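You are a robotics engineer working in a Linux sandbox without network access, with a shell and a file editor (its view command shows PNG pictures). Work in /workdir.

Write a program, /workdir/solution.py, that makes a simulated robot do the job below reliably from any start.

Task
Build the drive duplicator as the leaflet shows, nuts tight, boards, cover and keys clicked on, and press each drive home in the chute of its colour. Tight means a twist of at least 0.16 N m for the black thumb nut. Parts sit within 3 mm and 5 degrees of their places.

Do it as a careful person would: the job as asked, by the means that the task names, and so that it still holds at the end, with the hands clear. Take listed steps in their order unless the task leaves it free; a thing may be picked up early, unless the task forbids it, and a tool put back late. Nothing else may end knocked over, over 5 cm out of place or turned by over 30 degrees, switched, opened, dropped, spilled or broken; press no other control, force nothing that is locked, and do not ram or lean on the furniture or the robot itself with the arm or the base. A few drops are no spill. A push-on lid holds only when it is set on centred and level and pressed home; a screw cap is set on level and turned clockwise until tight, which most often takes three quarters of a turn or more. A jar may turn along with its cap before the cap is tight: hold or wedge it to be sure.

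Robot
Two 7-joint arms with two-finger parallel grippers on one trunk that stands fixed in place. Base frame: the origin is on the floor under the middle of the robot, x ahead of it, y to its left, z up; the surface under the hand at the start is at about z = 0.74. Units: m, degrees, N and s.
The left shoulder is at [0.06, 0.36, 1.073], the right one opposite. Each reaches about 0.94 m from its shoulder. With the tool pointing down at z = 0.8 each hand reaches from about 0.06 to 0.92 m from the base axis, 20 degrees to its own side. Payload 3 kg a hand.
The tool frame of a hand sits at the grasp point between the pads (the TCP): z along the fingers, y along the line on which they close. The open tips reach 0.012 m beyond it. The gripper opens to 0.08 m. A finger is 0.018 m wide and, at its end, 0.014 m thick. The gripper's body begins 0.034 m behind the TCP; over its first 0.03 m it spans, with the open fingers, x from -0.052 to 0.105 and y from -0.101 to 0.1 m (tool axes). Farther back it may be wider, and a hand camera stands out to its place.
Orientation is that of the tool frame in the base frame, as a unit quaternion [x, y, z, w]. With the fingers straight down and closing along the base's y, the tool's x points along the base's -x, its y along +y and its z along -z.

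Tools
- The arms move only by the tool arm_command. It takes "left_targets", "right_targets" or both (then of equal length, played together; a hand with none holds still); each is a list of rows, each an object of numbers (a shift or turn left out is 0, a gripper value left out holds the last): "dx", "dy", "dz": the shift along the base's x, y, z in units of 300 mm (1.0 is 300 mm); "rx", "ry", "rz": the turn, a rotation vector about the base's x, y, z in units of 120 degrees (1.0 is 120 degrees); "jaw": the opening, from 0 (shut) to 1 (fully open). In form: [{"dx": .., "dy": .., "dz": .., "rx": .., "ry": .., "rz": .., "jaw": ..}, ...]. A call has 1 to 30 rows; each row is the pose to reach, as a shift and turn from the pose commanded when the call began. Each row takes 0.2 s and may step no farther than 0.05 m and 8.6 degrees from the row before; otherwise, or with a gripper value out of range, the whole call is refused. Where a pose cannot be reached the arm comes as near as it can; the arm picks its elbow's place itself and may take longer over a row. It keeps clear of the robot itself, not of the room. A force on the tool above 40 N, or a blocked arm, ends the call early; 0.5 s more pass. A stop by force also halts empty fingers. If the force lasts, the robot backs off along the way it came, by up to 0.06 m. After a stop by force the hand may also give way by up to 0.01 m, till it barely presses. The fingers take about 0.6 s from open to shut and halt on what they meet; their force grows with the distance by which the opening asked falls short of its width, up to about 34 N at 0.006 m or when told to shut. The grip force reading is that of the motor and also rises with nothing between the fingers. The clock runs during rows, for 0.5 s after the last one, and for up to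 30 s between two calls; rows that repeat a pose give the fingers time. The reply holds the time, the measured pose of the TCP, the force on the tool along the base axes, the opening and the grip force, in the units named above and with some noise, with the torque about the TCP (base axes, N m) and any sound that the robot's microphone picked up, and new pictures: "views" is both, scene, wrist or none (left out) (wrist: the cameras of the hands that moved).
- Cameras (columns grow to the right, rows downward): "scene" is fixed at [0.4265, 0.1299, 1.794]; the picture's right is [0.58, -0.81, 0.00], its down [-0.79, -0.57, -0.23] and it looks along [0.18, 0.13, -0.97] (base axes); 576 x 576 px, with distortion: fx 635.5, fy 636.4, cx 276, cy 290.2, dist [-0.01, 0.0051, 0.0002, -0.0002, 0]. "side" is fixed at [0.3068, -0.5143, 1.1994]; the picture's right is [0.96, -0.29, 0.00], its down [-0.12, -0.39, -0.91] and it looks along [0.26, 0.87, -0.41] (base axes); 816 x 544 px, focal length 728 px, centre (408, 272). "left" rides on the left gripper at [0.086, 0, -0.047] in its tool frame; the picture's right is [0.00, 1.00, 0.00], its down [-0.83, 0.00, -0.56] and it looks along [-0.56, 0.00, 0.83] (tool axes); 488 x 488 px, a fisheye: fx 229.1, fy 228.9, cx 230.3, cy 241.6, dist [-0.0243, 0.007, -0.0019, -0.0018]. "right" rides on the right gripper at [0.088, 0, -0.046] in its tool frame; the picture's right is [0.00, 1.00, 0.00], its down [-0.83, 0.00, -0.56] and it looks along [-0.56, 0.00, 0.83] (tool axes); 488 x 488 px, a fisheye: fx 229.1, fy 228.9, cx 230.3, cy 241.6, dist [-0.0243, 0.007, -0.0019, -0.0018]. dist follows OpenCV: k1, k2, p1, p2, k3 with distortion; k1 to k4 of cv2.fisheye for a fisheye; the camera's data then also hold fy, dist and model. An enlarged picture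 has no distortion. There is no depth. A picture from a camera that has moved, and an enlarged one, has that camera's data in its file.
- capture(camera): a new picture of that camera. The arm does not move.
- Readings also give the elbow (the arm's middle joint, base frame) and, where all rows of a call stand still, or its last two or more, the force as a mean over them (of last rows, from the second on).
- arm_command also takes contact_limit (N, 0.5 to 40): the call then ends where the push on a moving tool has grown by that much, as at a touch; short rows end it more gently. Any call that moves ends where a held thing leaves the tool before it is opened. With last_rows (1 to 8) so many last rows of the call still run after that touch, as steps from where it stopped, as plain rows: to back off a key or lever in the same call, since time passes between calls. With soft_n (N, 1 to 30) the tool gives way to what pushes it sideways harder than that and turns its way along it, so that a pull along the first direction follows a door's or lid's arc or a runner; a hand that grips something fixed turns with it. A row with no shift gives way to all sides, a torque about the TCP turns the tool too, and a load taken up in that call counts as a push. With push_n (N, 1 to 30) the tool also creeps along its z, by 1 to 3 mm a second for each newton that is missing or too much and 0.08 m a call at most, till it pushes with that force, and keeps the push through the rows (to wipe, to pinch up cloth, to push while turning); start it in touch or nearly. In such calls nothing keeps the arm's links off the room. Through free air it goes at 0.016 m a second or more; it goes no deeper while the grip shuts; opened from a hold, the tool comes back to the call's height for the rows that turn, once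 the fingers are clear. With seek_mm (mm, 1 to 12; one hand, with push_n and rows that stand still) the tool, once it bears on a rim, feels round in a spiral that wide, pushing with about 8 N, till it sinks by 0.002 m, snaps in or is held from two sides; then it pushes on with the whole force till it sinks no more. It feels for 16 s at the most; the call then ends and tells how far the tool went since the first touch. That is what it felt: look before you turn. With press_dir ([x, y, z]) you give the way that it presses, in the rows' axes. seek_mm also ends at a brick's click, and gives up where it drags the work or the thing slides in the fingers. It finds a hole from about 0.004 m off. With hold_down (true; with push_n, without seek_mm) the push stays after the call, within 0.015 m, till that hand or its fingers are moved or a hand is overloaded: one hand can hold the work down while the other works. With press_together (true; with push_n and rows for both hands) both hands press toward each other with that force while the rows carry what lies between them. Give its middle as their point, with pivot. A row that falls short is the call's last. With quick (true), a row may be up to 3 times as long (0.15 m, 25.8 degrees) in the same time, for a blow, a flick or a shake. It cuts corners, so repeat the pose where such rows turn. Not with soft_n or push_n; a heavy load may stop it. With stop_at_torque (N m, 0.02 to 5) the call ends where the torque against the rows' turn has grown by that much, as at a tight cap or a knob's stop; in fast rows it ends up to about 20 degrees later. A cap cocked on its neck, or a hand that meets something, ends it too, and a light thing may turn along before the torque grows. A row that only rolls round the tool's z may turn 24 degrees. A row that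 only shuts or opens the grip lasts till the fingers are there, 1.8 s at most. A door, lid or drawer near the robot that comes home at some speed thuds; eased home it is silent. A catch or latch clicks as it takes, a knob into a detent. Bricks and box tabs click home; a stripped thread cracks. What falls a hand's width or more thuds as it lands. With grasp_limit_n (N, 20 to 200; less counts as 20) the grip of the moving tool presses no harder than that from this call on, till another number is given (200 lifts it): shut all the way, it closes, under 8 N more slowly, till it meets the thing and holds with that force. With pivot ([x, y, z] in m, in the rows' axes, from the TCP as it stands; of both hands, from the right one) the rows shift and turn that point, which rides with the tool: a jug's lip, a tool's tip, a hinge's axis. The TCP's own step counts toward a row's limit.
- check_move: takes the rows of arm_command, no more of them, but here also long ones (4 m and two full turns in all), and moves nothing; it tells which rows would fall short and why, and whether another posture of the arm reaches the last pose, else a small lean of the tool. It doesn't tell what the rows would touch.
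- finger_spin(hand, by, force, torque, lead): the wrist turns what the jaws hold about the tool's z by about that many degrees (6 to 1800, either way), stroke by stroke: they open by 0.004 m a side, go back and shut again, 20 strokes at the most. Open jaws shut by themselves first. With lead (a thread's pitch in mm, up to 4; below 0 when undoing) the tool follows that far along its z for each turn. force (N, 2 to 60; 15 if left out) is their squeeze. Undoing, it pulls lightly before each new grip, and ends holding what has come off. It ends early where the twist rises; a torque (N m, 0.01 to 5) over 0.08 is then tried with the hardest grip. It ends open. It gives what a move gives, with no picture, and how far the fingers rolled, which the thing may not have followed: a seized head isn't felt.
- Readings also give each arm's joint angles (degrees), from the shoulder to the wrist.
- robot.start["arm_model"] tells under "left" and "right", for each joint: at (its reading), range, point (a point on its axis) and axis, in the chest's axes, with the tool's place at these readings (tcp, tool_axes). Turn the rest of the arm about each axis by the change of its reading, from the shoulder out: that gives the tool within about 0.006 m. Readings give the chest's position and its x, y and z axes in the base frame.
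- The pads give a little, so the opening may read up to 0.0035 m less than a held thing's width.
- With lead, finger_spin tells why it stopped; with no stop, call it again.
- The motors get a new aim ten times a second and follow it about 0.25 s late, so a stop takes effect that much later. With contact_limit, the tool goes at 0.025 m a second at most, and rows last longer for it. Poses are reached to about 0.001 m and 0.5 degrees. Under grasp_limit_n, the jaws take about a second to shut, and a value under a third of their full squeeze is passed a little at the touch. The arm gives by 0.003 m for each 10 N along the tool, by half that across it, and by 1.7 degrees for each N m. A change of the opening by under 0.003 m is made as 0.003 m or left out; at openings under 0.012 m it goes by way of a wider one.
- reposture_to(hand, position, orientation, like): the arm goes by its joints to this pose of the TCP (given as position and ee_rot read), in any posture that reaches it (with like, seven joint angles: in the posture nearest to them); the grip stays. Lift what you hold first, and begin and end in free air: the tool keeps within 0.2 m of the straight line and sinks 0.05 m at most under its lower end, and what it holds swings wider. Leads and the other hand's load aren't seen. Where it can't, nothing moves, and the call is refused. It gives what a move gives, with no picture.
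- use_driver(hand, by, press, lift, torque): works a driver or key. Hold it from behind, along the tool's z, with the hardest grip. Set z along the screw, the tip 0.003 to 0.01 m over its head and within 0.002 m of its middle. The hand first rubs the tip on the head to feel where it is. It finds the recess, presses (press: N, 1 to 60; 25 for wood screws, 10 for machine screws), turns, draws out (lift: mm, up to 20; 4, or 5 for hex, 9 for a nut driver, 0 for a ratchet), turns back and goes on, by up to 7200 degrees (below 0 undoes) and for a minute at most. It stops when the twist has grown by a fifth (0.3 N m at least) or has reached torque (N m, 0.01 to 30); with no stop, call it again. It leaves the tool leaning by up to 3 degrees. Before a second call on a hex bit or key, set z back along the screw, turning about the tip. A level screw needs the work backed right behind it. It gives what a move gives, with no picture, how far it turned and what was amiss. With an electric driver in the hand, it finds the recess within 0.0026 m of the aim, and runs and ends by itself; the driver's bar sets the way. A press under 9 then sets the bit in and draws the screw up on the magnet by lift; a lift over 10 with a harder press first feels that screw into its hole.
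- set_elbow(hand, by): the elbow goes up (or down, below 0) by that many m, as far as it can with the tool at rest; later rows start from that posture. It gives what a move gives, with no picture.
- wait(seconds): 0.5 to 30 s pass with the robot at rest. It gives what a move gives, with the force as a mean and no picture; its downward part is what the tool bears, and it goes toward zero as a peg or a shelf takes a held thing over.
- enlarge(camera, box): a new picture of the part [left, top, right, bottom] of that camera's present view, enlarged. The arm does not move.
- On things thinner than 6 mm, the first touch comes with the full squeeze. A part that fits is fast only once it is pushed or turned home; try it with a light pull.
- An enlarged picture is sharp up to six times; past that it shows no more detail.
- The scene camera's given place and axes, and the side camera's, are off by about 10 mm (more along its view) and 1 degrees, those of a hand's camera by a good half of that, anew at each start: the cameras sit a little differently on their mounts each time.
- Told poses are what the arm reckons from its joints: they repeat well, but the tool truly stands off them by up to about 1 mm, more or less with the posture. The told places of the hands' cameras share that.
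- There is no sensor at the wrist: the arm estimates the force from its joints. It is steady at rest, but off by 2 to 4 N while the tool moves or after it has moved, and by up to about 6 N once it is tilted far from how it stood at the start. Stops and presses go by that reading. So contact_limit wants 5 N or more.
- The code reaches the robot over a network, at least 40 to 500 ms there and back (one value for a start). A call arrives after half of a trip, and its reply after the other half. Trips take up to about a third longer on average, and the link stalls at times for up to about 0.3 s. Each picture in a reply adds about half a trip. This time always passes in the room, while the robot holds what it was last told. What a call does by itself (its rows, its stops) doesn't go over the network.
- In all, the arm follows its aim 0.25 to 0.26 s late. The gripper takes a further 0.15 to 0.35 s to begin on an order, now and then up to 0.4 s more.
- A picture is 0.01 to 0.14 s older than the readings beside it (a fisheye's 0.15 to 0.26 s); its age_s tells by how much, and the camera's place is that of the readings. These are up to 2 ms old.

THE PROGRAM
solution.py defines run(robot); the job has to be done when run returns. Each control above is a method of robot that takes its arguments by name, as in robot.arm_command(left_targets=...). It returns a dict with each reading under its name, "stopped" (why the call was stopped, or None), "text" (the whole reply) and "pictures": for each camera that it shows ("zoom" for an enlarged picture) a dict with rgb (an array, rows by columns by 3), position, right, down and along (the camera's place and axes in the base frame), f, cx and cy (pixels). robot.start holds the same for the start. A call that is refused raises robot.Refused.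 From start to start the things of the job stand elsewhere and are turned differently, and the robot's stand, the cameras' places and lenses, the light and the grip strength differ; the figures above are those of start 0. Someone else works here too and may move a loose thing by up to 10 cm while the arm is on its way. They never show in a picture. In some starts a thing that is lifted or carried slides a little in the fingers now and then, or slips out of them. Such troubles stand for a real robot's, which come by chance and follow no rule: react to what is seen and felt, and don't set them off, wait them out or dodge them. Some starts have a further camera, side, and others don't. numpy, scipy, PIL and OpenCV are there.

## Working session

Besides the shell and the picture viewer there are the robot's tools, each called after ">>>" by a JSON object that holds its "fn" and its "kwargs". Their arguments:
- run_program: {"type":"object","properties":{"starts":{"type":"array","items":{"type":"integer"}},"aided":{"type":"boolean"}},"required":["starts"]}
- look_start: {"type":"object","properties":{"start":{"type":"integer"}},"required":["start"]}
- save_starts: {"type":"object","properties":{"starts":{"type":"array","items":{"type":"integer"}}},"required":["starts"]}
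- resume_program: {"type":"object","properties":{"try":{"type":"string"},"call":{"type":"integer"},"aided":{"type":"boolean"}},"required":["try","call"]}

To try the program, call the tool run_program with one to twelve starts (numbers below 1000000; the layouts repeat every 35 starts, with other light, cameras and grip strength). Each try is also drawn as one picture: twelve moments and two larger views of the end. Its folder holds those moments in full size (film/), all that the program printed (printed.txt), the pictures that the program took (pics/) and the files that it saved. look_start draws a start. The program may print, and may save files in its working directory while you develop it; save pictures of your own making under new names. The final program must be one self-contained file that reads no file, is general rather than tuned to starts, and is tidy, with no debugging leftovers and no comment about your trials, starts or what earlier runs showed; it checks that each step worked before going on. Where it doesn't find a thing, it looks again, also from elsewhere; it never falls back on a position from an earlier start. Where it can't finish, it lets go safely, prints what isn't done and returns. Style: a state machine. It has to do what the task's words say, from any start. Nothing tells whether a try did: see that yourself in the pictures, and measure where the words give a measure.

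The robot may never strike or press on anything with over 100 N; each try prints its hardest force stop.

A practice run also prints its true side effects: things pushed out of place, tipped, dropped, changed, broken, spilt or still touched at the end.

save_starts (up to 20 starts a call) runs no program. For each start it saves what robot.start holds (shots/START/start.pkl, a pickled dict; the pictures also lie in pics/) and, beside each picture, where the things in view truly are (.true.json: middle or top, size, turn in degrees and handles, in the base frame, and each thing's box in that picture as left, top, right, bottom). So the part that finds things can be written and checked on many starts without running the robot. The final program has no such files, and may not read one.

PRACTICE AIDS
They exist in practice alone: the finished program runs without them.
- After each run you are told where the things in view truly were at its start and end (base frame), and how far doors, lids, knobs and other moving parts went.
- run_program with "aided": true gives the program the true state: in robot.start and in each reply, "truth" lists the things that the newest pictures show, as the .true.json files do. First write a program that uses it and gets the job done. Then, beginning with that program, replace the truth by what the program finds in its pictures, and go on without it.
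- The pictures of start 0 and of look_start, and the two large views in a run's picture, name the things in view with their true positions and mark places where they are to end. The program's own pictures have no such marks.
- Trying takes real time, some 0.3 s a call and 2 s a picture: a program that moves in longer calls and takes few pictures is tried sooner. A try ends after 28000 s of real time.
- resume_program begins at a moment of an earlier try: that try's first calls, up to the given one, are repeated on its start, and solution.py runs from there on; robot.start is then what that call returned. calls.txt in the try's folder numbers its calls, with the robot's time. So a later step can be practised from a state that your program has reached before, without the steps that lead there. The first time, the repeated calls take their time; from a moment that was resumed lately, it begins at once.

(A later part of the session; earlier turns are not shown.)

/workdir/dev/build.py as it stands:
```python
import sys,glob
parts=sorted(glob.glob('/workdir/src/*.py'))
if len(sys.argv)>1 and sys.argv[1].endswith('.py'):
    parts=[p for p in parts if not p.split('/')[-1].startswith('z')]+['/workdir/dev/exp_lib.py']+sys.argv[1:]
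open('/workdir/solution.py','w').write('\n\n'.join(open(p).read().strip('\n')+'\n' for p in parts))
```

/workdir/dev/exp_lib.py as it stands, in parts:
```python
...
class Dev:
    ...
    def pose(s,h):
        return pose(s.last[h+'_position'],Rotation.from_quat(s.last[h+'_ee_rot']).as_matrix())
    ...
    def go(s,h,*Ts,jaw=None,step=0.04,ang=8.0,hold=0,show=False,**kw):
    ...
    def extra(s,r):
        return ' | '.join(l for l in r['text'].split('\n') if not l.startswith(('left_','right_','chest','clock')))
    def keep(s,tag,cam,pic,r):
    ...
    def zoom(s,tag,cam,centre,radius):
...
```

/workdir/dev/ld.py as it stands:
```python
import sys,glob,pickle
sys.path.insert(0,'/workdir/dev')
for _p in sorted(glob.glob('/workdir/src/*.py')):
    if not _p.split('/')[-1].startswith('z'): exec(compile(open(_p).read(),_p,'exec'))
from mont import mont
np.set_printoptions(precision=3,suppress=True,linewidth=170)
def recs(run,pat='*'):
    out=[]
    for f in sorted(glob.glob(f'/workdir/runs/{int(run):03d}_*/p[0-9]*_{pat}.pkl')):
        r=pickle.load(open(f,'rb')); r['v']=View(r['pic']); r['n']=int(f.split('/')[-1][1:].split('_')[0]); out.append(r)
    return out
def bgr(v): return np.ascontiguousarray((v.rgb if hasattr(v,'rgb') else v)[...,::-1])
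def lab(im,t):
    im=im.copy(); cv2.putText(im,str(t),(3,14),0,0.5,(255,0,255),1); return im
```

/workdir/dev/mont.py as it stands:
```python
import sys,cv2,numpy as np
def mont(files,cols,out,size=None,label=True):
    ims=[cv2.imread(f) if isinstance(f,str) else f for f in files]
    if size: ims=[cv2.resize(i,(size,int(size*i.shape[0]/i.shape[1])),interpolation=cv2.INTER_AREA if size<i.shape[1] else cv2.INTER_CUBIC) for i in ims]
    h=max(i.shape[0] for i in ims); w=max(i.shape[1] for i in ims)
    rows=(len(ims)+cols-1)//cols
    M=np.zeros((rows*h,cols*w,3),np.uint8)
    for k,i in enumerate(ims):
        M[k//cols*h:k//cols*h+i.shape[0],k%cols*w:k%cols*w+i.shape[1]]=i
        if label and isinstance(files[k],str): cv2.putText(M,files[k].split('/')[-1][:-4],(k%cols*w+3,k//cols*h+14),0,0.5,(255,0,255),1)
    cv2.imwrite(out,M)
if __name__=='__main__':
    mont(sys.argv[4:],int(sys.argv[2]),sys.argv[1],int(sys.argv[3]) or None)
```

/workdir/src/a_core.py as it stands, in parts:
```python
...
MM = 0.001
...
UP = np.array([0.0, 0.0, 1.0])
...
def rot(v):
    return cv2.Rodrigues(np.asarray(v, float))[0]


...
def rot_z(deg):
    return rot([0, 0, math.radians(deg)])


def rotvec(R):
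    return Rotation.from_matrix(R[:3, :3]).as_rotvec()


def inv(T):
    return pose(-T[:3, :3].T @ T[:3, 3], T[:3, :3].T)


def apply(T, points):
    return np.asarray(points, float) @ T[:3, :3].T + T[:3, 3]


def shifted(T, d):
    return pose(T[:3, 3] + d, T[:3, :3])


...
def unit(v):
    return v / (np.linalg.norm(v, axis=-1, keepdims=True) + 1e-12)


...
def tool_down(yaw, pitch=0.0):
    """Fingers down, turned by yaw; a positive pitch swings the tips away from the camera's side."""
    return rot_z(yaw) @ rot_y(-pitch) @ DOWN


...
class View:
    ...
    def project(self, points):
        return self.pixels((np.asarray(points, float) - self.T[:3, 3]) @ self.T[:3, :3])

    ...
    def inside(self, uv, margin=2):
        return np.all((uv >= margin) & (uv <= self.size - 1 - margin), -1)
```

```bash
cd /workdir; cat > src/b_shape.py <<'E'
# ---------------------------------------------------------------- shapes

def rectangle(x0, x1, y0, y1):
    return np.array([(x0, y0), (x1, y0), (x1, y1), (x0, y1)], float)


def circle(x, y, r, n):
    a = np.arange(n) * 2 * np.pi / n
    return np.stack([x + r * np.cos(a), y + r * np.sin(a)], -1)


class Solid:
    """An upright convex prism, given in mm."""

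    def __init__(self, outline, z0, z1):
        outline = np.asarray(outline, float) * MM
        d = unit(np.roll(outline, -1, 0) - outline)
        n = np.stack([d[:, 1], -d[:, 0], 0 * d[:, 0]], -1)
        self.normals = np.vstack([n, UP, -UP])
        self.offsets = np.r_[np.sum(n[:, :2] * outline, 1), z1 * MM, -z0 * MM]
        self.corners = np.array([(*p, z * MM) for z in (z0, z1) for p in outline])

    def hides(self, points, eye, grow):
        room = self.offsets + grow - points @ self.normals.T
        rate = (eye - points) @ self.normals.T
        t = room / np.where(np.abs(rate) < 1e-12, 1e-12, rate)
        enter = np.where(rate < 0, t, 0).max(1)
        leave = np.where(rate >= 0, t, 1).min(1)
        return np.maximum(enter, 0) < np.minimum(leave, 1)

    def distance(self, points):
        """A lower bound of the distance of these points, negative inside."""
        d = points @ self.normals.T - self.offsets
        side, height = d[:, :-2].max(1), d[:, -2:].max(1)
        return np.where((side > 0) & (height > 0), np.hypot(side, height), np.maximum(side, height))


class Shape:
    """The solids of a thing and the edges by which it is seen, given in mm and kept in m."""

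    def __init__(self, pitch=1.0):
        self.solids, self.rows, self.names, self.pitch = [], [], [], pitch

    def edge(self, p, q, a, b, radius=0.0, weight=1.0, name=""):
        """The edge p-q between faces with the normals a and b. A rounded one is given by its axis."""
        p, q = np.array(p, float), np.array(q, float)
        n = max(1, round(np.linalg.norm(q - p) / self.pitch))
        for s in (np.arange(n) + 0.5) / n:
            self.rows.append([*(p + s * (q - p)) * MM, *unit(q - p), *a, *b, radius * MM, weight, len(self.names)])
        self.names.append(name)

    def rim(self, outline, z, face=1, wall=1, trim=0.6, radius=0.0, weight=1.0, name=""):
        """The edges round a level face that looks up (1) or down (-1); wall is -1 round a hole."""
        for p, q in zip(outline, np.roll(outline, -1, 0)):
            d = unit(q - p)
            n = wall * np.array([d[1], -d[0], 0])
            inward = -radius * (n + face * UP)
            self.edge(np.r_[p + trim * d, z] + inward, np.r_[q - trim * d, z] + inward, face * UP, n,
                      radius, weight, name)

    def ring(self, x, y, r, z, face=1, wall=1, radius=0.0, weight=1.0, name=""):
        n = max(12, round(2 * np.pi * r / self.pitch))
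        for c, s in circle(0, 0, 1, n):
            out = wall * np.array([c, s, 0])
            p = np.array([x + r * c, y + r * s, z]) - radius * (out + face * UP)
            self.rows.append([*p * MM, -s, c, 0, *(face * UP), *out, radius * MM, weight, len(self.names)])
        self.names.append(name)

    def uprights(self, outline, z0, z1, radius=0.0, weight=1.0, name=""):
        d = unit(np.roll(outline, -1, 0) - outline)
        n = np.stack([d[:, 1], -d[:, 0], 0 * d[:, 0]], -1)
        for p, a, b in zip(outline, np.roll(n, 1, 0), n):
            p = p - radius * (a + b)[:2]
            self.edge((*p, z0 + 0.5), (*p, z1 - 0.5), a, b, radius, weight, name)

    def box(self, x0, x1, y0, y1, z0, z1, top=1.0, sides=1.0, foot=0.0, corner=0.0, name=""):
        outline = rectangle(x0, x1, y0, y1)
        cut = 0.55 * corner + 0.01
        self.solids.append(Solid([(x0 + cut, y0), (x1 - cut, y0), (x1, y0 + cut), (x1, y1 - cut), (x1 - cut, y1),
                                  (x0 + cut, y1), (x0, y1 - cut), (x0, y0 + cut)] if corner else outline, z0, z1))
        if top:
            self.rim(outline, z1, trim=corner + 0.6, weight=top, name=name + " top")
        if foot:
            self.rim(outline, z0, face=-1, trim=corner + 0.6, weight=foot, name=name + " foot")
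        if sides:
            self.uprights(outline, z0, z1, corner, sides, name + " side")

    def cylinder(self, x, y, r, z0, z1, top=1.0, sides=1.0, foot=0.0, name=""):
        self.solids.append(Solid(circle(x, y, r, 12), z0, z1))
        if top:
            self.ring(x, y, r, z1, weight=top, name=name + " top")
        if foot:
            self.ring(x, y, r, z0, face=-1, weight=foot, name=name + " foot")
        if sides:
            self.uprights(rectangle(x - r, x + r, y - r, y + r), z0, z1, r, sides, name + " side")

    def done(self):
        rows = np.array(self.rows).reshape(-1, 15)
        self.point, self.along, self.a, self.b = (rows[:, i:i + 3] for i in (0, 3, 6, 9))
        self.radius, self.weight, self.group = rows[:, 12], rows[:, 13], rows[:, 14].astype(int)
        corners = np.vstack([s.corners for s in self.solids])
        self.low, self.high = corners.min(0), corners.max(0)
        self.middle = (self.low + self.high) / 2
        self.corners = np.array([(x, y, z) for x in (self.low[0], self.high[0])
                                 for y in (self.low[1], self.high[1]) for z in (self.low[2], self.high[2])])
        return self

    def hides(self, points, eye, grow):
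        hidden = np.zeros(len(points), bool)
        for solid in self.solids:
            hidden |= solid.hides(points, eye, grow)
        return hidden

    def distance(self, points):
        return np.min([solid.distance(points) for solid in self.solids], 0)

    def visible(self, eye):
        """The edge points that are seen from eye (in the shape's frame): their numbers and places."""
        sight = eye - self.point
        sight -= self.along * np.sum(sight * self.along, 1, keepdims=True)
        far = np.linalg.norm(sight, axis=1, keepdims=True) + 1e-9
        sight /= far
        fa, fb = np.sum(sight * self.a, 1), np.sum(sight * self.b, 1)
        out = np.cross(self.along, sight)
        out *= np.sign(np.sum(out * (self.a + self.b), 1, keepdims=True))
        rounded = self.radius > 0
        seen = np.where(rounded, fa * fb < 0, np.maximum(fa, fb) > 0.08)
        points = self.point + self.radius[:, None] * unit(out + sight * self.radius[:, None] / far)
        index = np.flatnonzero(seen)
        index = index[~self.hides(points[index], eye, -0.2 * MM)]
        return index, points[index]
E
cat > src/d_fit.py <<'E'
# ---------------------------------------------------------------- fitting a shape to the edges in pictures

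def tones(rgb):
    """Brightness and two colour channels in which a step counts alike in light and in shade."""
    c = np.log(rgb.astype(np.float32) + 14)
    return cv2.transform(c, np.array([[0.3, 0.5, 0.2], [0.6, -0.6, 0], [0.25, 0.25, -0.5]], np.float32))


def sample(image, uv):
    flat = np.ascontiguousarray(uv, np.float32).reshape(-1, uv.shape[-2] if uv.ndim > 2 else 1, 2)
    parts = [cv2.remap(image, flat[i:i + 30000], None, cv2.INTER_LINEAR, borderMode=cv2.BORDER_REPLICATE)
             for i in range(0, len(flat), 30000)]
    return np.concatenate(parts).reshape(uv.shape[:-1] + image.shape[2:])


def smoothed(view, sigma):
    cache = view.__dict__.setdefault("cache", {})
    if sigma not in cache:
        cache[sigma] = tones(cv2.GaussianBlur(view.rgb.astype(np.float32), (0, 0), sigma))
    return cache[sigma]


class Outline:
    """The edge points of a shape at the pose T that one view shows, less those behind other things."""

    def __init__(self, view, shape, T, screens=(), most=420):
        eye = view.T[:3, 3]
        index, points = shape.visible(apply(inv(T), eye))
        world = apply(T, points)
        uv = view.project(world)
        step = view.project(world + 0.2 * MM * shape.along[index] @ T[:3, :3].T) - uv
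        scale = view.f[0] * MM / np.linalg.norm(world - eye, axis=1)
        keep = view.inside(uv, 4) & (np.linalg.norm(step, axis=1) > 0.05 * scale)
        keep &= (world - eye) @ view.T[:3, 2] > 0
        for other, at, grow in list(screens) + getattr(view, "screens", []):
            back = inv(at)
            keep[keep] = ~other.hides(apply(back, world[keep]), apply(back, eye), grow)
        keep = np.flatnonzero(keep)
        if len(keep) > most:
            keep = keep[np.linspace(0, len(keep) - 1, most).astype(int)]
        self.view, self.index, self.points, self.uv = view, index[keep], points[keep], uv[keep]
        self.weight, self.group = shape.weight[self.index], shape.group[self.index]
        self.along = unit(step[keep])
        self.normal = self.along[:, ::-1] * [1, -1]
        self.scale = float(np.median(scale[keep])) if len(keep) else 1.0

    def steps(self, reach):
        """The strength of the picture's steps across each edge point, up to reach pixels to either side."""
        gap = max(0.5, reach / 14)
        image = smoothed(self.view, 0.7 if gap < 1 else 1.4)
        offsets = np.arange(-math.ceil(reach / gap) - 2, math.ceil(reach / gap) + 3) * gap
        line = self.uv[:, None] + offsets[:, None] * self.normal[:, None]
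        wide = np.clip(0.3 * self.scale, 1.0, 2.0)
        profile = sum(sample(image, line + k * wide * self.along[:, None]) for k in (-1, 0, 1)) / 3
        return offsets[2:-2], np.linalg.norm(profile[:, 3:-1] + 0.5 * profile[:, 4:]
                                             - profile[:, 1:-3] - 0.5 * profile[:, :-4], axis=2) / (2 * gap)

    def match(self, reach):
        """Finds the step nearest to each edge point; a point without one gets no trust."""
        offsets, strength = self.steps(reach)
        floor = 1.5 * np.percentile(strength, 30) + 0.004
        peak = np.zeros(strength.shape, bool)
        peak[:, 1:-1] = (strength[:, 1:-1] >= strength[:, :-2]) & (strength[:, 1:-1] > strength[:, 2:])
        clear = np.maximum(strength - floor, 0)
        merit = peak * clear / (clear + 0.05) * np.exp(-1.2 * (offsets / reach) ** 2)
        k = np.clip(merit.argmax(1), 1, len(offsets) - 2)
        n = np.arange(len(k))
        before, at, after = strength[n, k - 1], strength[n, k], strength[n, k + 1]
        fine = np.clip(0.5 * (before - after) / np.minimum(before - 2 * at + after, -1e-9), -0.5, 0.5)
        self.offset = offsets[k] + fine * (offsets[1] - offsets[0])
        self.found = self.uv + self.offset[:, None] * self.normal
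        self.trust = (merit[n, k] > 0) * clear[n, k] / (clear[n, k] + 0.012)
        return self

    def misses(self, T):
        return np.sum((self.view.project(apply(T, self.points)) - self.found) * self.normal, 1)

    def support(self):
        """The share of the edge points that have a step in the picture right on them."""
        near = np.abs(self.offset) < 0.7 + 0.25 * self.scale
        return float(np.sum(self.weight * near * np.minimum(1, 2 * self.trust))), float(np.sum(self.weight))


def twist(x):
    """The pose for a shift in mm and a turn in degrees."""
    return pose(np.asarray(x[:3]) * MM, rot(np.radians(x[3:6])))


def fit(views, shape, T, spread, reaches=(2.0, 1.0, 0.5, 0.4), screens=(), prior=None):
    """Moves the pose T until the shape's edges lie on those of the views.

    spread tells how far the pose may be from prior, in mm and degrees along the shape's own axes, and
    reaches how far (mm) each round looks for an edge. Gives the pose and the share of edges found."""
    prior = T if prior is None else prior
    pivot = pose(shape.middle)
    frame = prior @ pivot
    start = inv(frame) @ T @ pivot
    x = np.r_[start[:3, 3] / MM, np.degrees(rotvec(start))]
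    stiff = np.diag(1 / np.asarray(spread, float) ** 2)

    def at(x):
        return frame @ twist(x) @ inv(pivot)

    for reach in tuple(reaches) + (None,):
        outlines = [o for o in (Outline(v, shape, at(x), screens) for v in views) if len(o.index) >= 8]
        if not outlines:
            return T, 0.0
        for o in outlines:
            o.reach = max(2.0, (reach or 0.5) * o.scale)
            o.match(o.reach)
        if reach is None:
            break
        for _ in range(4):
            normal, pull = stiff.copy(), stiff @ x
            for o in outlines:
                r = o.misses(at(x))
                J = np.stack([o.misses(at(x + 0.02 * e)) - r for e in np.eye(6)], 1) / 0.02
                w = o.weight * o.trust / (1 + (r / (0.3 * o.reach)) ** 2) ** 2
                w *= min(1.0, 24 / len(r)) / (0.25 ** 2 + (0.06 * o.scale) ** 2)
                normal += J.T @ (J * w[:, None])
                pull += J.T @ (w * r)
            x = x - np.linalg.solve(normal, pull)
    found, total = np.sum([o.support() for o in outlines], 0)
    return at(x), found / total
E
cat >> dev/ld.py <<'E'
def draw(v,items,im=None,match=False):
    im=bgr(v).copy() if im is None else im
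    for shape,T,*scr in items:
        o=Outline(v,shape,T,scr[0] if scr else (),most=3000)
        if len(o.index)<1: continue
        o.match(max(2,0.5*o.scale))
        for u,f,t in zip(o.uv,o.offset,o.trust):
            ok=abs(f)<0.7+0.25*o.scale and t>0.3
            x,y=int(round(u[0])),int(round(u[1]))
            im[y:y+1,x:x+1]=(255,0,255) if ok else (0,255,255)
    return im
def ortho(v,T,x0,x1,y0,y1,z,res,grid=5,plane='xy'):
    xs=np.arange(x0,x1,res);ys=np.arange(y1,y0,-res);X,Y=np.meshgrid(xs,ys);Z=np.full(X.shape,z)
    G=np.stack({'xy':[X,Y,Z],'xz':[X,Z,Y],'yz':[Z,X,Y]}[plane],-1)*MM
    uv=v.project(apply(T,G)).astype(np.float32)
    im=cv2.remap(bgr(v),uv[...,0],uv[...,1],cv2.INTER_CUBIC)
    im=(255*(im/255.)**0.75).astype(np.uint8)
    if grid:
        for x in np.arange(math.ceil(x0/grid)*grid,x1,grid):
            for y in np.arange(math.ceil(y0/grid)*grid,y1,grid):
                cv2.drawMarker(im,(int(round((x-x0)/res)),int(round((y1-y)/res))),(255,0,255),cv2.MARKER_CROSS,3)
            if x%(2*grid)==0: cv2.putText(im,'%g'%x,(int((x-x0)/res)-8,im.shape[0]-3),0,0.4,(255,0,255),1)
        for y in np.arange(math.ceil(y0/grid)*grid,y1,grid): cv2.putText(im,'%g'%y,(0,int((y1-y)/res)+4),0,0.4,(255,0,255),1)
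    return im
def truthpose(r,name,k=0):
    t=[t for t in r['truth'] if t['name']==name][k]
    return pose([*t['centre'][:2],t['foot_top_z'][0]],rot_z(t['yaw']))
E
python3 - <<'E'
exec(open('/workdir/dev/ld.py').read())
R=recs(6)
E=twist([-4.272,1.178,-4.088,0.023,0.152,-0.133])
for r in R: r['v'].T=r['v'].told@E
out=[]
s=Shape(); s.box(-60,60,-16,16,6,7.6,sides=0); s.done()
c=Shape(); c.box(-63.5,63.5,-19.5,19.5,0,16,sides=0,corner=2); c.done()
for name,sh,idx,z in [('switch board',s,(6,7,8),7.6),('switch cover',c,(36,37,38),16)]:
    vs=[R[i]['v'] for i in idx]
    T0=truthpose(R[0],name)
    T,sc=fit(vs,sh,T0,[3,3,3,.5,.5,2],reaches=(3,2,1,.5,.4)); print(name,sc,(inv(T0)@T)[:3,3]*1e3,np.degrees(rotvec(inv(T0)@T)))
    out.append(np.hstack([ortho(vs[1],T,-68,0,-22,22,z,0.09),ortho(vs[2],T,0,68,-22,22,z,0.09)]))
cv2.imwrite('v/a.png',np.vstack(out))
E
```

```text
switch board 0.8655362135132417 [1.187 0.924 8.655] [-0.11  -0.594  0.316]
switch cover 0.7684124700961605 [-3.855 -0.496  8.999] [ 0.    -0.022  0.217]
```

View /workdir/v/a.png

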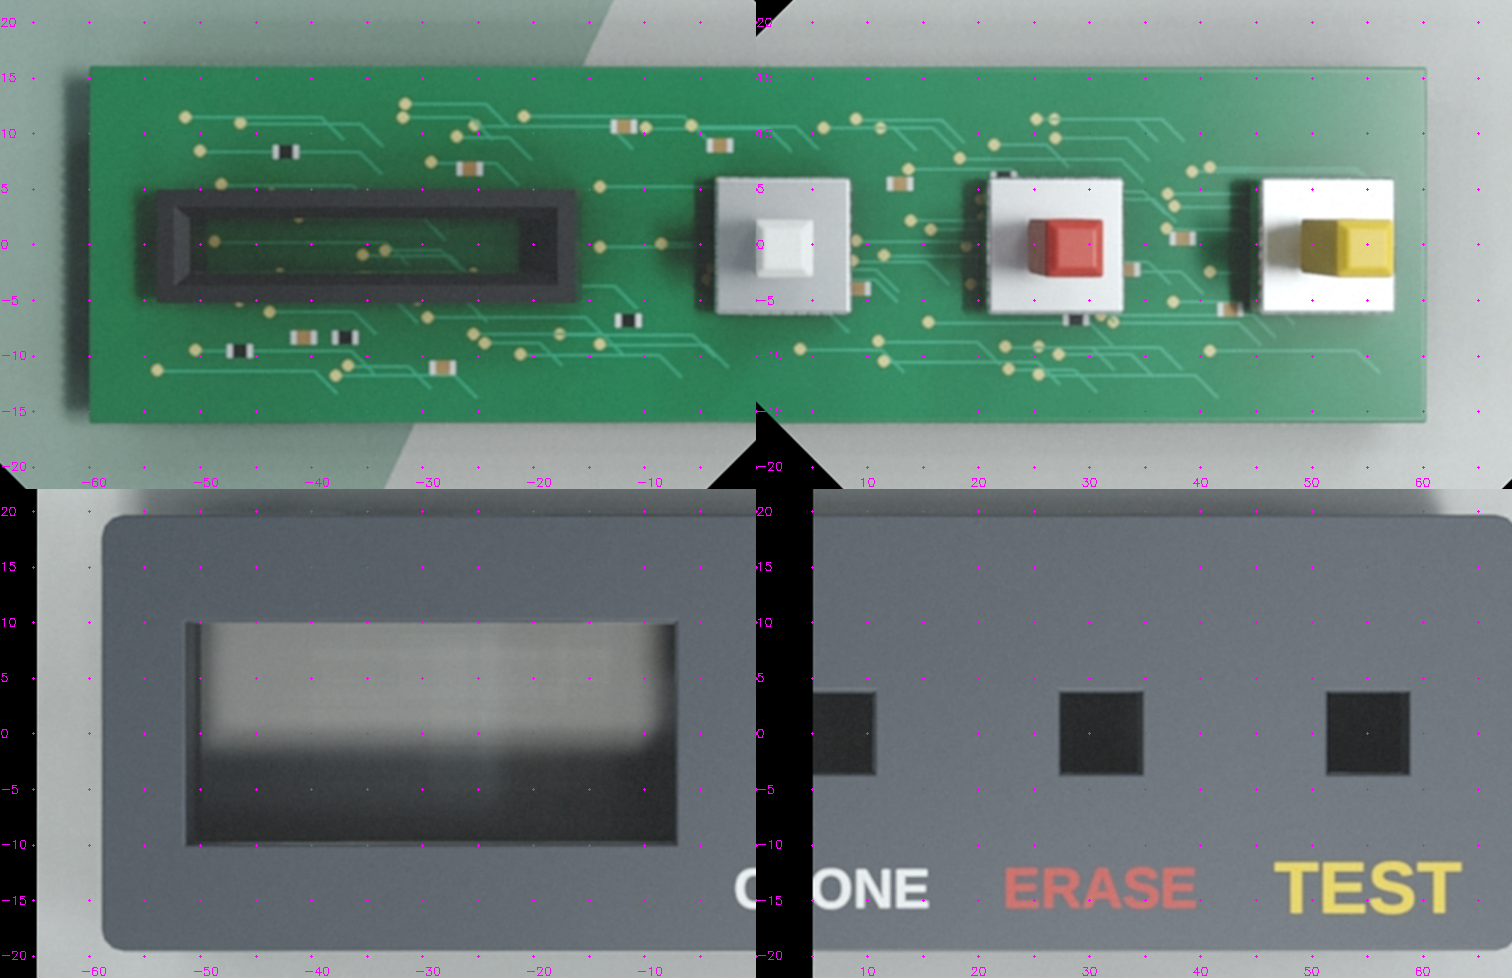

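```bash
cd /workdir; cat > dev/e3.py <<'E'
def run(robot):
    d=Dev(robot); h='left'
    d.go('right',pose([0.25,-0.75,1.0],tool_down(-45)))
    S=d.lens['side']; cam=S.T[:3,3]
    P=cam+S.T[:3,2]*0.55; v=unit(P-cam); az=math.degrees(math.atan2(v[1],v[0])); el=math.degrees(math.asin(-v[2]))
    print(P,az,el)
    home=pose([0.45,0.15,0.97],tool_down(0))
    park=pose([0.3,0.45,1.05],tool_down(0))
    for name,k,rad,z,w,rotq,off in [('connector board',0,0.05,0.015,0.026,0,0),('clamp bar',0,0.036,0.02,0.02,90,0),('red key cap',0,0.012,0.016,0.015,0,0),('black thumb nut',0,0.016,0.016,0.024,0,0),('switch cover',0,0.07,0.018,0.039,0,0),('switch board',0,0.066,0.015,0.032,0,0),('display module',0,0.025,0.022,0.018,0,0),('orange drive chute',0,0.105,0.05,0.035,0,0)]:
        d.go(h,park)
        r=robot.capture(camera='scene')
        ts=[t for t in r['truth'] if t['name']==name]
        ts.sort(key=lambda t:np.hypot(t['centre'][0]-0.5,t['centre'][1]-0.25))
        t=ts[0]; y=(t['yaw']+rotq+130)%180-130
        if 'key' in name or 'nut' in name: y=0
        G=pose([*t['centre'][:2],0.74+z],tool_down(y)); U=shifted(G,[0,0,0.2])
        d.go(h,U,shifted(G,[0,0,0.04]),jaw=w+0.02)
        d.go(h,G,step=0.015,hold=1)
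        tag=name.split()[0]+name.split()[-1]
        d.go(h,G,jaw=0,show=True)
        d.zoom(tag+'_tab',h,apply(G,[0,0,0.008]),min(rad+0.004,0.04))
        d.go(h,U,home,show=True)
        d.zoom(tag+'_held',h,apply(d.pose(h),[0,0,0.008]),min(rad+0.004,0.04))
        def show(R,*via):
            T=pose(P-R@[0,0,z-0.006 if z<0.03 else 0.025],R)
            r=d.go(h,*[pose(P,x) for x in via],T,hold=2)
            c=apply(d.pose(h),[0,0,z-0.007 if z<0.03 else 0.025])
            d.zoom(tag,'side',c,rad*0.72+0.012)
            if rad>0.06:
                for s in(-1,1): d.zoom(tag+'z','side',c+d.pose(h)[:3,0]*s*rad*0.45,rad*0.4+0.008)
        right=S.T[:3,0]
        tilt=lambda a: rot(right*math.radians(-a))
        show(tilt(el)@tool_down(az-180+90))
        show(tilt(el+45)@tool_down(az-180+90))
        show(tilt(el+82)@tool_down(az-180+90))
        show(tilt(el)@tool_down(az-180),tilt(el)@tool_down(az-180+90))
        d.go(h,home,U,shifted(G,[0,0,0.02]))
        d.go(h,shifted(G,[0,0,0.0005]),step=0.01)
        d.go(h,d.cmd[h],jaw=w+0.02); d.go(h,U)
    print('real',time.time()-d.t0)
E
python3 dev/build.py dev/e3.py
```

```text
(no output)
```

>>> {"fn": "run_program", "kwargs": {"starts": [22], "aided": true}}

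```text
start 22: the program ran to its end; ended at 330 s after 188 calls; force stops 1, the hardest at 61 N; side effects: none; picture: runs/007_start22/film.png
truly, at the start (base frame, m): duplicator base middle [0.444, 0.168, 0.759], turned -173.0 degrees; orange drive chute middle [0.75, 0.15, 0.766], turned -82.0 degrees; teal drive chute middle [0.83, 0.166, 0.766], turned -92.0 degrees; clamp bar middle [0.602, 0.229, 0.747], turned -16.0 degrees; clamp bar middle [0.749, 0.333, 0.747], turned -119.0 degrees; connector board middle [0.499, -0.044, 0.747], turned 78.0 degrees; target drive middle [0.762, -0.029, 0.817], turned -102.0 degrees; connector board middle [0.677, 0.17, 0.747], turned 79.0 degrees; source drive middle [0.813, -0.04, 0.817], turned -102.0 degrees; black thumb nut middle [0.595, 0.088, 0.746], turned -21.0 degrees; black thumb nut middle [0.615, 0.032, 0.746], turned 15.0 degrees; switch board middle [0.413, 0.444, 0.751], turned 18.0 degrees; display module middle [0.759, 0.472, 0.748], turned 1.0 degrees; switch cover middle [0.557, 0.409, 0.748], turned 52.0 degrees; white key cap middle [0.653, 0.304, 0.746], turned -152.0 degrees; red key cap middle [0.416, 0.308, 0.746], turned -8.0 degrees
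truly, at the end (base frame, m): duplicator base middle [0.444, 0.168, 0.759], turned -173.0 degrees; orange drive chute middle [0.737, 0.158, 0.766], turned -73.0 degrees; teal drive chute middle [0.83, 0.166, 0.766], turned -92.0 degrees; clamp bar middle [0.602, 0.229, 0.747], turned -16.0 degrees; clamp bar middle [0.749, 0.333, 0.747], turned -119.0 degrees; connector board middle [0.499, -0.044, 0.747], turned 78.0 degrees; target drive middle [0.762, -0.029, 0.817], turned -102.0 degrees; connector board middle [0.678, 0.17, 0.747], turned 79.0 degrees; source drive middle [0.813, -0.04, 0.817], turned -102.0 degrees; black thumb nut middle [0.595, 0.087, 0.746], turned -21.0 degrees; black thumb nut middle [0.615, 0.032, 0.746], turned 15.0 degrees; switch board middle [0.413, 0.444, 0.751], turned 18.0 degrees; display module middle [0.759, 0.472, 0.748], turned 1.0 degrees; switch cover middle [0.557, 0.409, 0.748], turned 52.0 degrees; white key cap middle [0.653, 0.304, 0.746], turned -152.0 degrees; red key cap middle [0.416, 0.307, 0.746], turned -15.0 degrees
and): the arm was blocked; the commanded pose is now the measured one
go left t=285.2 stopped stopped in row 3 (left hand): the arm was blocked; the commanded pose is now the measured one p [710.6 421.7 957. ] err [-48.4 -50.3 194.5] 0.79 F [-0.3, 0.3, -0.6] M [0.07, -0.08, -0.12] w 0.0 24.3 left joints allow a turn about the tool's z of: [240.0, -120.0] | the left forearm leant on something, up to 49 N | hardest press of base, trunk or arm so far: 61 N | stops so far: 9, the hardest at 61 N | stopped in row 3 (left hand): the arm was blocked; the commanded pose is now the measured one
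go left t=287.8 stopped stopped in row 2 (left hand): the arm was blocked; the commanded pose is now the measured one p [737.7 450.  961.3] err [-21.3 -22.   -0.7] 0.65 F [-0.3, 0.4, 0.1] M [-0.05, -0.11, -0.15] w 0.038 0.0 left joints allow a turn about the tool's z of: [230.0, -120.0] | the left forearm leant on something, up to 23 N | hardest press of base, trunk or arm so far: 61 N | stops so far: 10, the hardest at 61 N | stopped in row 2 (left hand): the arm was blocked; the commanded pose is now the measured one
go left t=298.5 stopped None p [752.2 150.4 788.8] err [ 0.2  0.4 -1.2] 0.03 F [-0.8, -0.3, -0.8] M [0.05, -0.14, -0.03] w 0.0345 32.9 left joints allow a turn about the tool's z of: [170.0, -200.0] | hardest press of base, trunk or arm so far: 61 N | stops so far: 10, the hardest at 61 N
go left t=300.2 stopped stopped in row 3 (left hand): the held thing left the tool; the commanded pose is now the measured one p [751.3 150.  903.1] err [301.3   0.  -66.9] 81.97 F [-0.1, 0.1, -0.8] M [-0.02, 0.02, -0.1] w 0.0 22.7 left joints allow a turn about the tool's z of: [170.0, -180.0] | hardest press of base, trunk or arm so far: 61 N | stops so far: 10, the hardest at 61 N | stopped in row 3 (left hand): the held thing left the tool; the commanded pose is now the measured one
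go left t=325.5 stopped None p [755.3 150.6 802.1] err [ 3.3  0.6 11.6] 0.83 F [-0.1, 2.2, 19.7] M [-0.12, -0.26, -0.06] w 0.0 23.2 left joints allow a turn about the tool's z of: [170.0, -200.0] | hardest press of base, trunk or arm so far: 61 N | stops so far: 10, the hardest at 61 N
go left t=329.6 stopped None p [748.5 148.6 978.3] err [ -3.5  -1.4 -11.7] 0.92 F [0.5, 0.0, -0.7] M [-0.01, 0.07, -0.15] w 0.055 0.2 left joints allow a turn about the tool's z of: [170.0, -180.0] | hardest press of base, trunk or arm so far: 61 N | stops so far: 10, the hardest at 61 N
real 246.48986387252808
```

```bash
cd /workdir; sed -i "s/if not l.startswith(('left_','right_','chest','clock'))/if not l.startswith(('left_','right_','chest','clock','left joints','right joints','stops so','hardest','stopped in'))/" dev/exp_lib.py; sed -E 's/left joints allow[^]]*\]//; s/\| (hardest|stops so|stopped in)[^|]*//g; s/; the commanded pose is now the measured one//' runs/007_start22/printed.txt | cut -c1-230 | head -24; python3 - <<'E'
exec(open('/workdir/dev/ld.py').read())
R=recs(7)
print([(r['n'],r['tag']) for r in R if r['tag'].endswith('_tab')])
mont([lab(bgr(R[i]['v']),i) for i in (2,3,4,5,8,9,10,11,14,15,16,17,20,21,22,23)],4,'v/a.png',450)
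E
```

```text
[ 0.48267841 -0.10779031  0.97290641] 75.27344247264952 22.705111970836114
go left t=14.2 stopped None p [677.7 170.2 757.4] err [0.7 0.2 2.4] 0.30 F [-1.0, 0.5, 3.4] M [-0.21, -0.16, -0.02] w 0.0251 33.0 
go left t=18.9 stopped None p [449.5 150.8 969.8] err [-0.5  0.8 -0.2] 0.38 F [-0.3, 1.5, -1.2] M [-0.1, -0.05, -0.01] w 0.0251 33.1 
go left t=56.6 stopped None p [601.6 228.9 760.2] err [-0.4 -0.1  0.2] 0.16 F [-1.4, 0.7, 0.7] M [-0.03, -0.16, 0.03] w 0.0191 33.6 
go left t=61.4 stopped None p [449.7 151.  969.8] err [-0.3  1.  -0.2] 0.38 F [-0.6, 0.7, -0.6] M [0.06, -0.1, -0.08] w 0.0191 33.5 
go left t=84.7 stopped None p [602.3 228.9 763.8] err [ 0.3 -0.1  3.3] 0.31 F [-2.5, 2.0, 6.8] M [-0.17, -0.04, -0.1] w 0.0189 33.5 
go left t=88.2 stopped None p [601.  229.9 957. ] err [-1.   0.9 -3. ] 0.40 F [-1.0, 0.9, 0.0] M [-0.14, -0.07, -0.1] w 0.0398 0.1 
go left t=98.0 stopped None p [416.2 307.5 755.4] err [ 0.2 -0.5 -0.6] 0.38 F [-0.4, 1.8, -1.4] M [-0.15, -0.09, 0.02] w 0.0138 33.3 
go left t=100.9 stopped None p [450.6 149.5 969.4] err [ 0.6 -0.5 -0.6] 0.20 F [-1.1, 2.6, 0.0] M [-0.22, -0.11, -0.16] w 0.0138 33.2 
go left t=135.3 stopped None p [595.3  87.7 755.9] err [ 0.3 -0.3 -0.1] 0.28 F [-1.1, -0.7, 0.9] M [0.14, -0.14, 0.04] w 0.0228 33.1 
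go left t=138.2 stopped None p [450.8 149.6 969.9] err [ 0.8 -0.4 -0.1] 0.11 F [-1.5, 0.6, -0.1] M [-0.01, -0.21, -0.1] w 0.0228 33.0 
go left t=173.2 stopped None p [557.2 408.6 758.1] err [ 0.2 -0.4  0.1] 0.17 F [-0.6, 0.9, 0.7] M [-0.18, -0.06, -0.05] w 0.0386 32.9 
go left t=178.4 stopped None p [450.5 149.6 970.2] err [ 0.5 -0.4  0.2] 0.49 F [-2.0, 2.8, -0.6] M [-0.27, -0.2, -0.17] w 0.0386 32.9 
go left t=216.4 stopped stopped in row 3 (left hand): the arm was blocked (forearm on something outside) p [413.3 444.  781.1] err [ 0.3  0.  26.1] 0.28 F [-1.3, 1.6, -0.1] M [-0.18, -0.11, -0.02] w 0.0517 0.1  | the left forearm 
go left t=218.2 stopped stopped in row 1 (left hand): the arm was blocked (forearm on something outside) p [413.7 446.2 778.8] err [ 0.7  2.2 23.8] 0.50 F [1.3, 0.2, -0.8] M [-0.1, 0.16, -0.08] w 0.0 17.2  | the left forearm leant
go left t=222.2 stopped None p [449.7 149.7 970.5] err [-0.3 -0.3  0.5] 0.16 F [-1.0, 0.6, -1.3] M [-0.04, -0.1, -0.11] w 0.0 17.3  
go left t=246.6 stopped stopped in row 2 (left hand): the force on the tool passed its limit at 61 N (the readings are from after the stop) p [412.2 443.9 775.2] err [-0.8 -0.1 19.7] 0.46 F [-1.2, 0.5, 1.7] M [-0.07, -0.15, -0.11]
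go left t=257.0 stopped stopped in row 11 (left hand): the arm was blocked p [639.8 465.  990. ] err [-119.2   -7.   188. ] 1.08 F [-1.5, 0.3, -0.7] M [-0.09, -0.14, -0.16] w 0.0382 0.0  | the left forearm leant on something, up t
go left t=258.3 stopped stopped in row 3 (left hand): the arm was blocked p [648.  465.9 973.7] err [-111.    -6.1  211.7] 1.10 F [-0.5, 0.3, 0.1] M [-0.16, -0.07, -0.09] w 0.0382 0.1  | the left forearm leant on something, up to 
go left t=260.1 stopped stopped in row 2 (left hand): the arm was blocked (forearm on something outside) p [649.8 466.1 972.4] err [-109.2   -5.9  210.4] 1.10 F [-0.3, 2.2, -0.6] M [-0.22, 0.01, -0.08] w 0.0 24.6  | the left forea
go left t=261.4 stopped stopped in row 3 (left hand): the arm was blocked p [676.8 467.2 973.2] err [226.8 317.2   3.2] 1.35 F [-0.8, 1.5, -0.3] M [-0.13, -0.12, -0.16] w 0.0 24.1  | the left forearm leant on something, up to 63 N
go left t=283.0 stopped stopped in row 26 (left hand): the arm was blocked p [707.6 419.7 963.2] err [-51.4 -52.3 145.2] 0.59 F [-1.2, 1.9, 0.3] M [-0.26, -0.08, -0.24] w 0.0 24.5  | the left forearm leant on something, up to 18 N
go left t=285.2 stopped stopped in row 3 (left hand): the arm was blocked p [710.6 421.7 957. ] err [-48.4 -50.3 194.5] 0.79 F [-0.3, 0.3, -0.6] M [0.07, -0.08, -0.12] w 0.0 24.3  | the left forearm leant on something, up to 49 N 
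go left t=287.8 stopped stopped in row 2 (left hand): the arm was blocked p [737.7 450.  961.3] err [-21.3 -22.   -0.7] 0.65 F [-0.3, 0.4, 0.1] M [-0.05, -0.11, -0.15] w 0.038 0.0  | the left forearm leant on something, up to 23 N
[(0, 'connectorboard_tab'), (6, 'clampbar_tab'), (12, 'redcap_tab'), (18, 'blacknut_tab'), (24, 'switchcover_tab'), (38, 'switchboard_tab'), (52, 'displaymodule_tab'), (58, 'orangechute_tab')]
```

View /workdir/v/a.png

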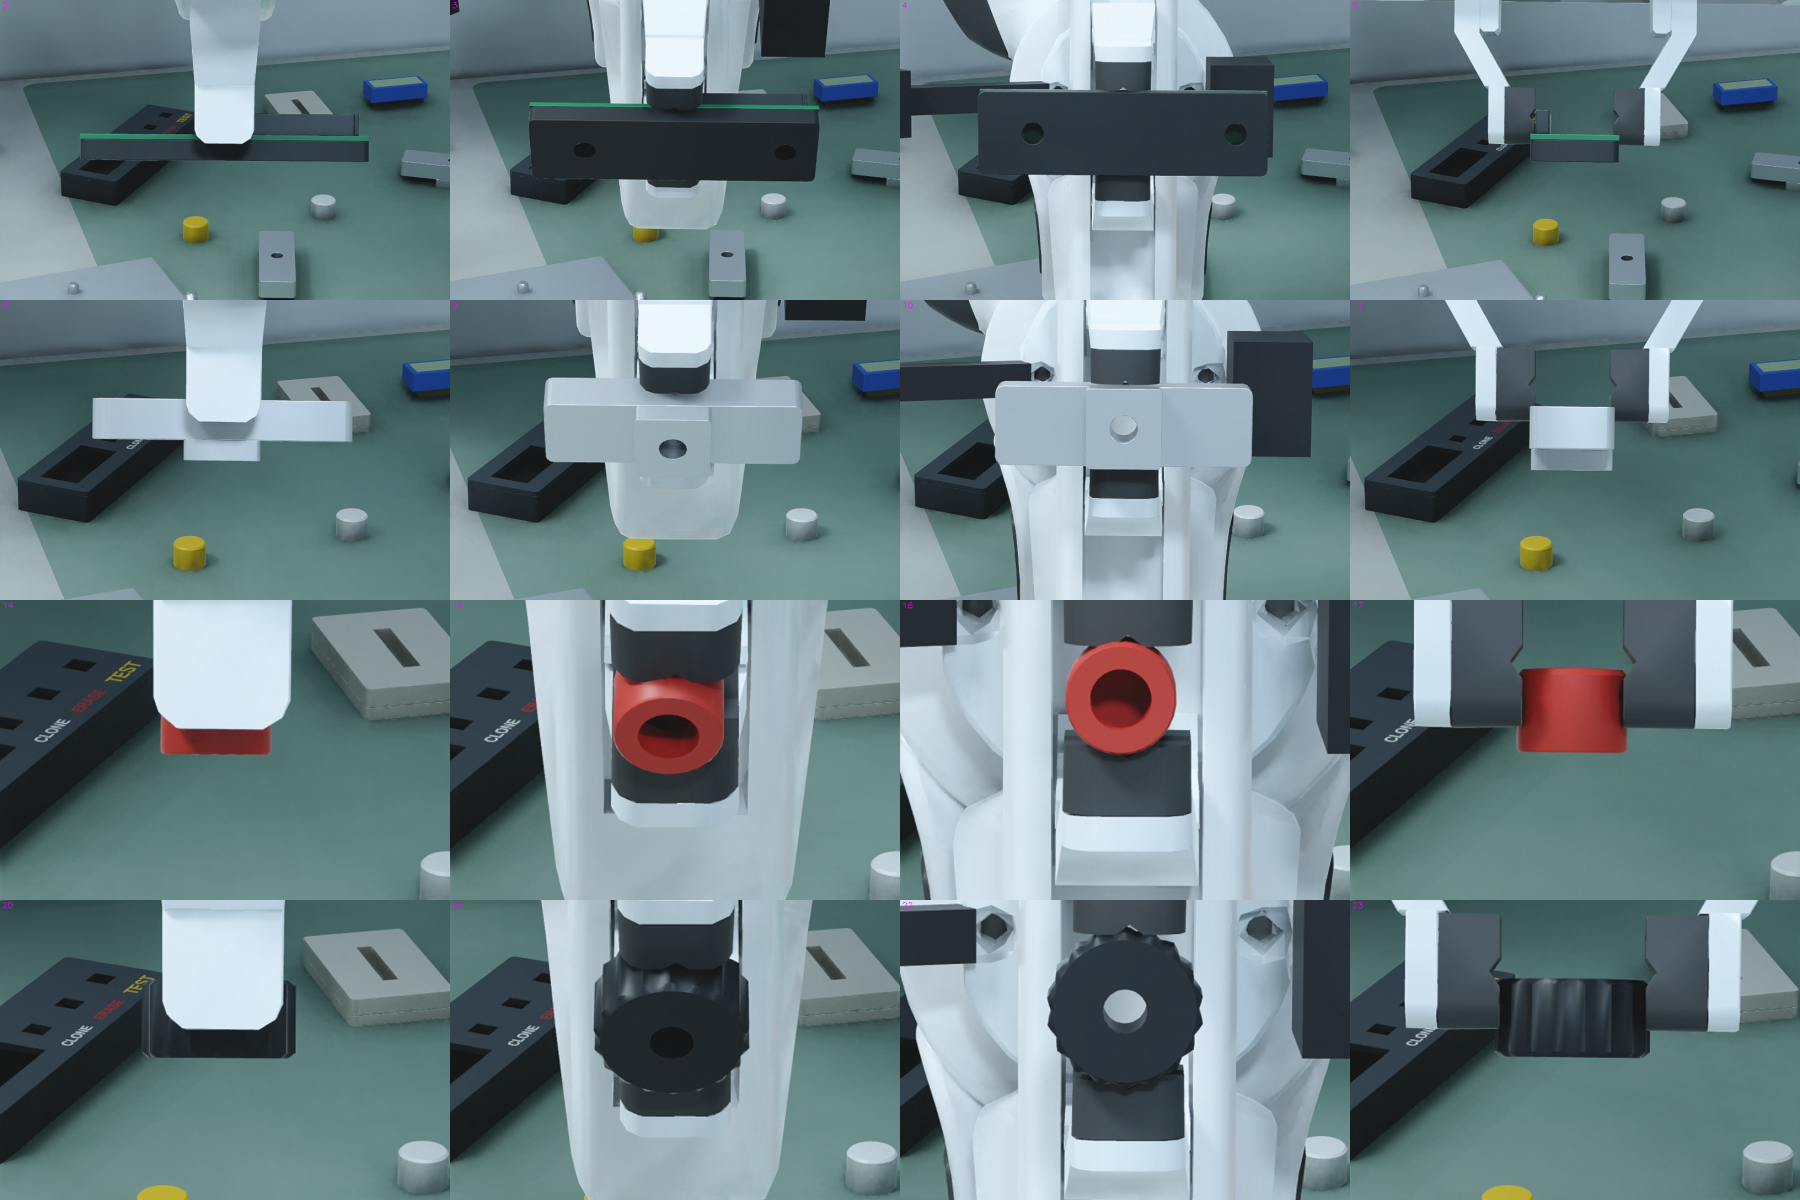

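```bash
cd /workdir
python3 - <<'E'
exec(open('/workdir/dev/ld.py').read())
R=recs(7)
def g(i,k=0.6): return lab((255*(bgr(R[i]['v'])/255.)**k).astype(np.uint8),i)
mont([g(i,.8) for i in (1,7,13,19,25)],5,'v/b.png',340)
mont([g(i) for i in (30,31,33,34)],2,'v/a.png',680)
a=cv2.imread('v/a.png');b=cv2.imread('v/b.png');a=np.pad(a,((0,0),(0,b.shape[1]-a.shape[1]),(0,0)));cv2.imwrite('v/a.png',np.vstack([a,b]))
E
```

```text
(no output)
```

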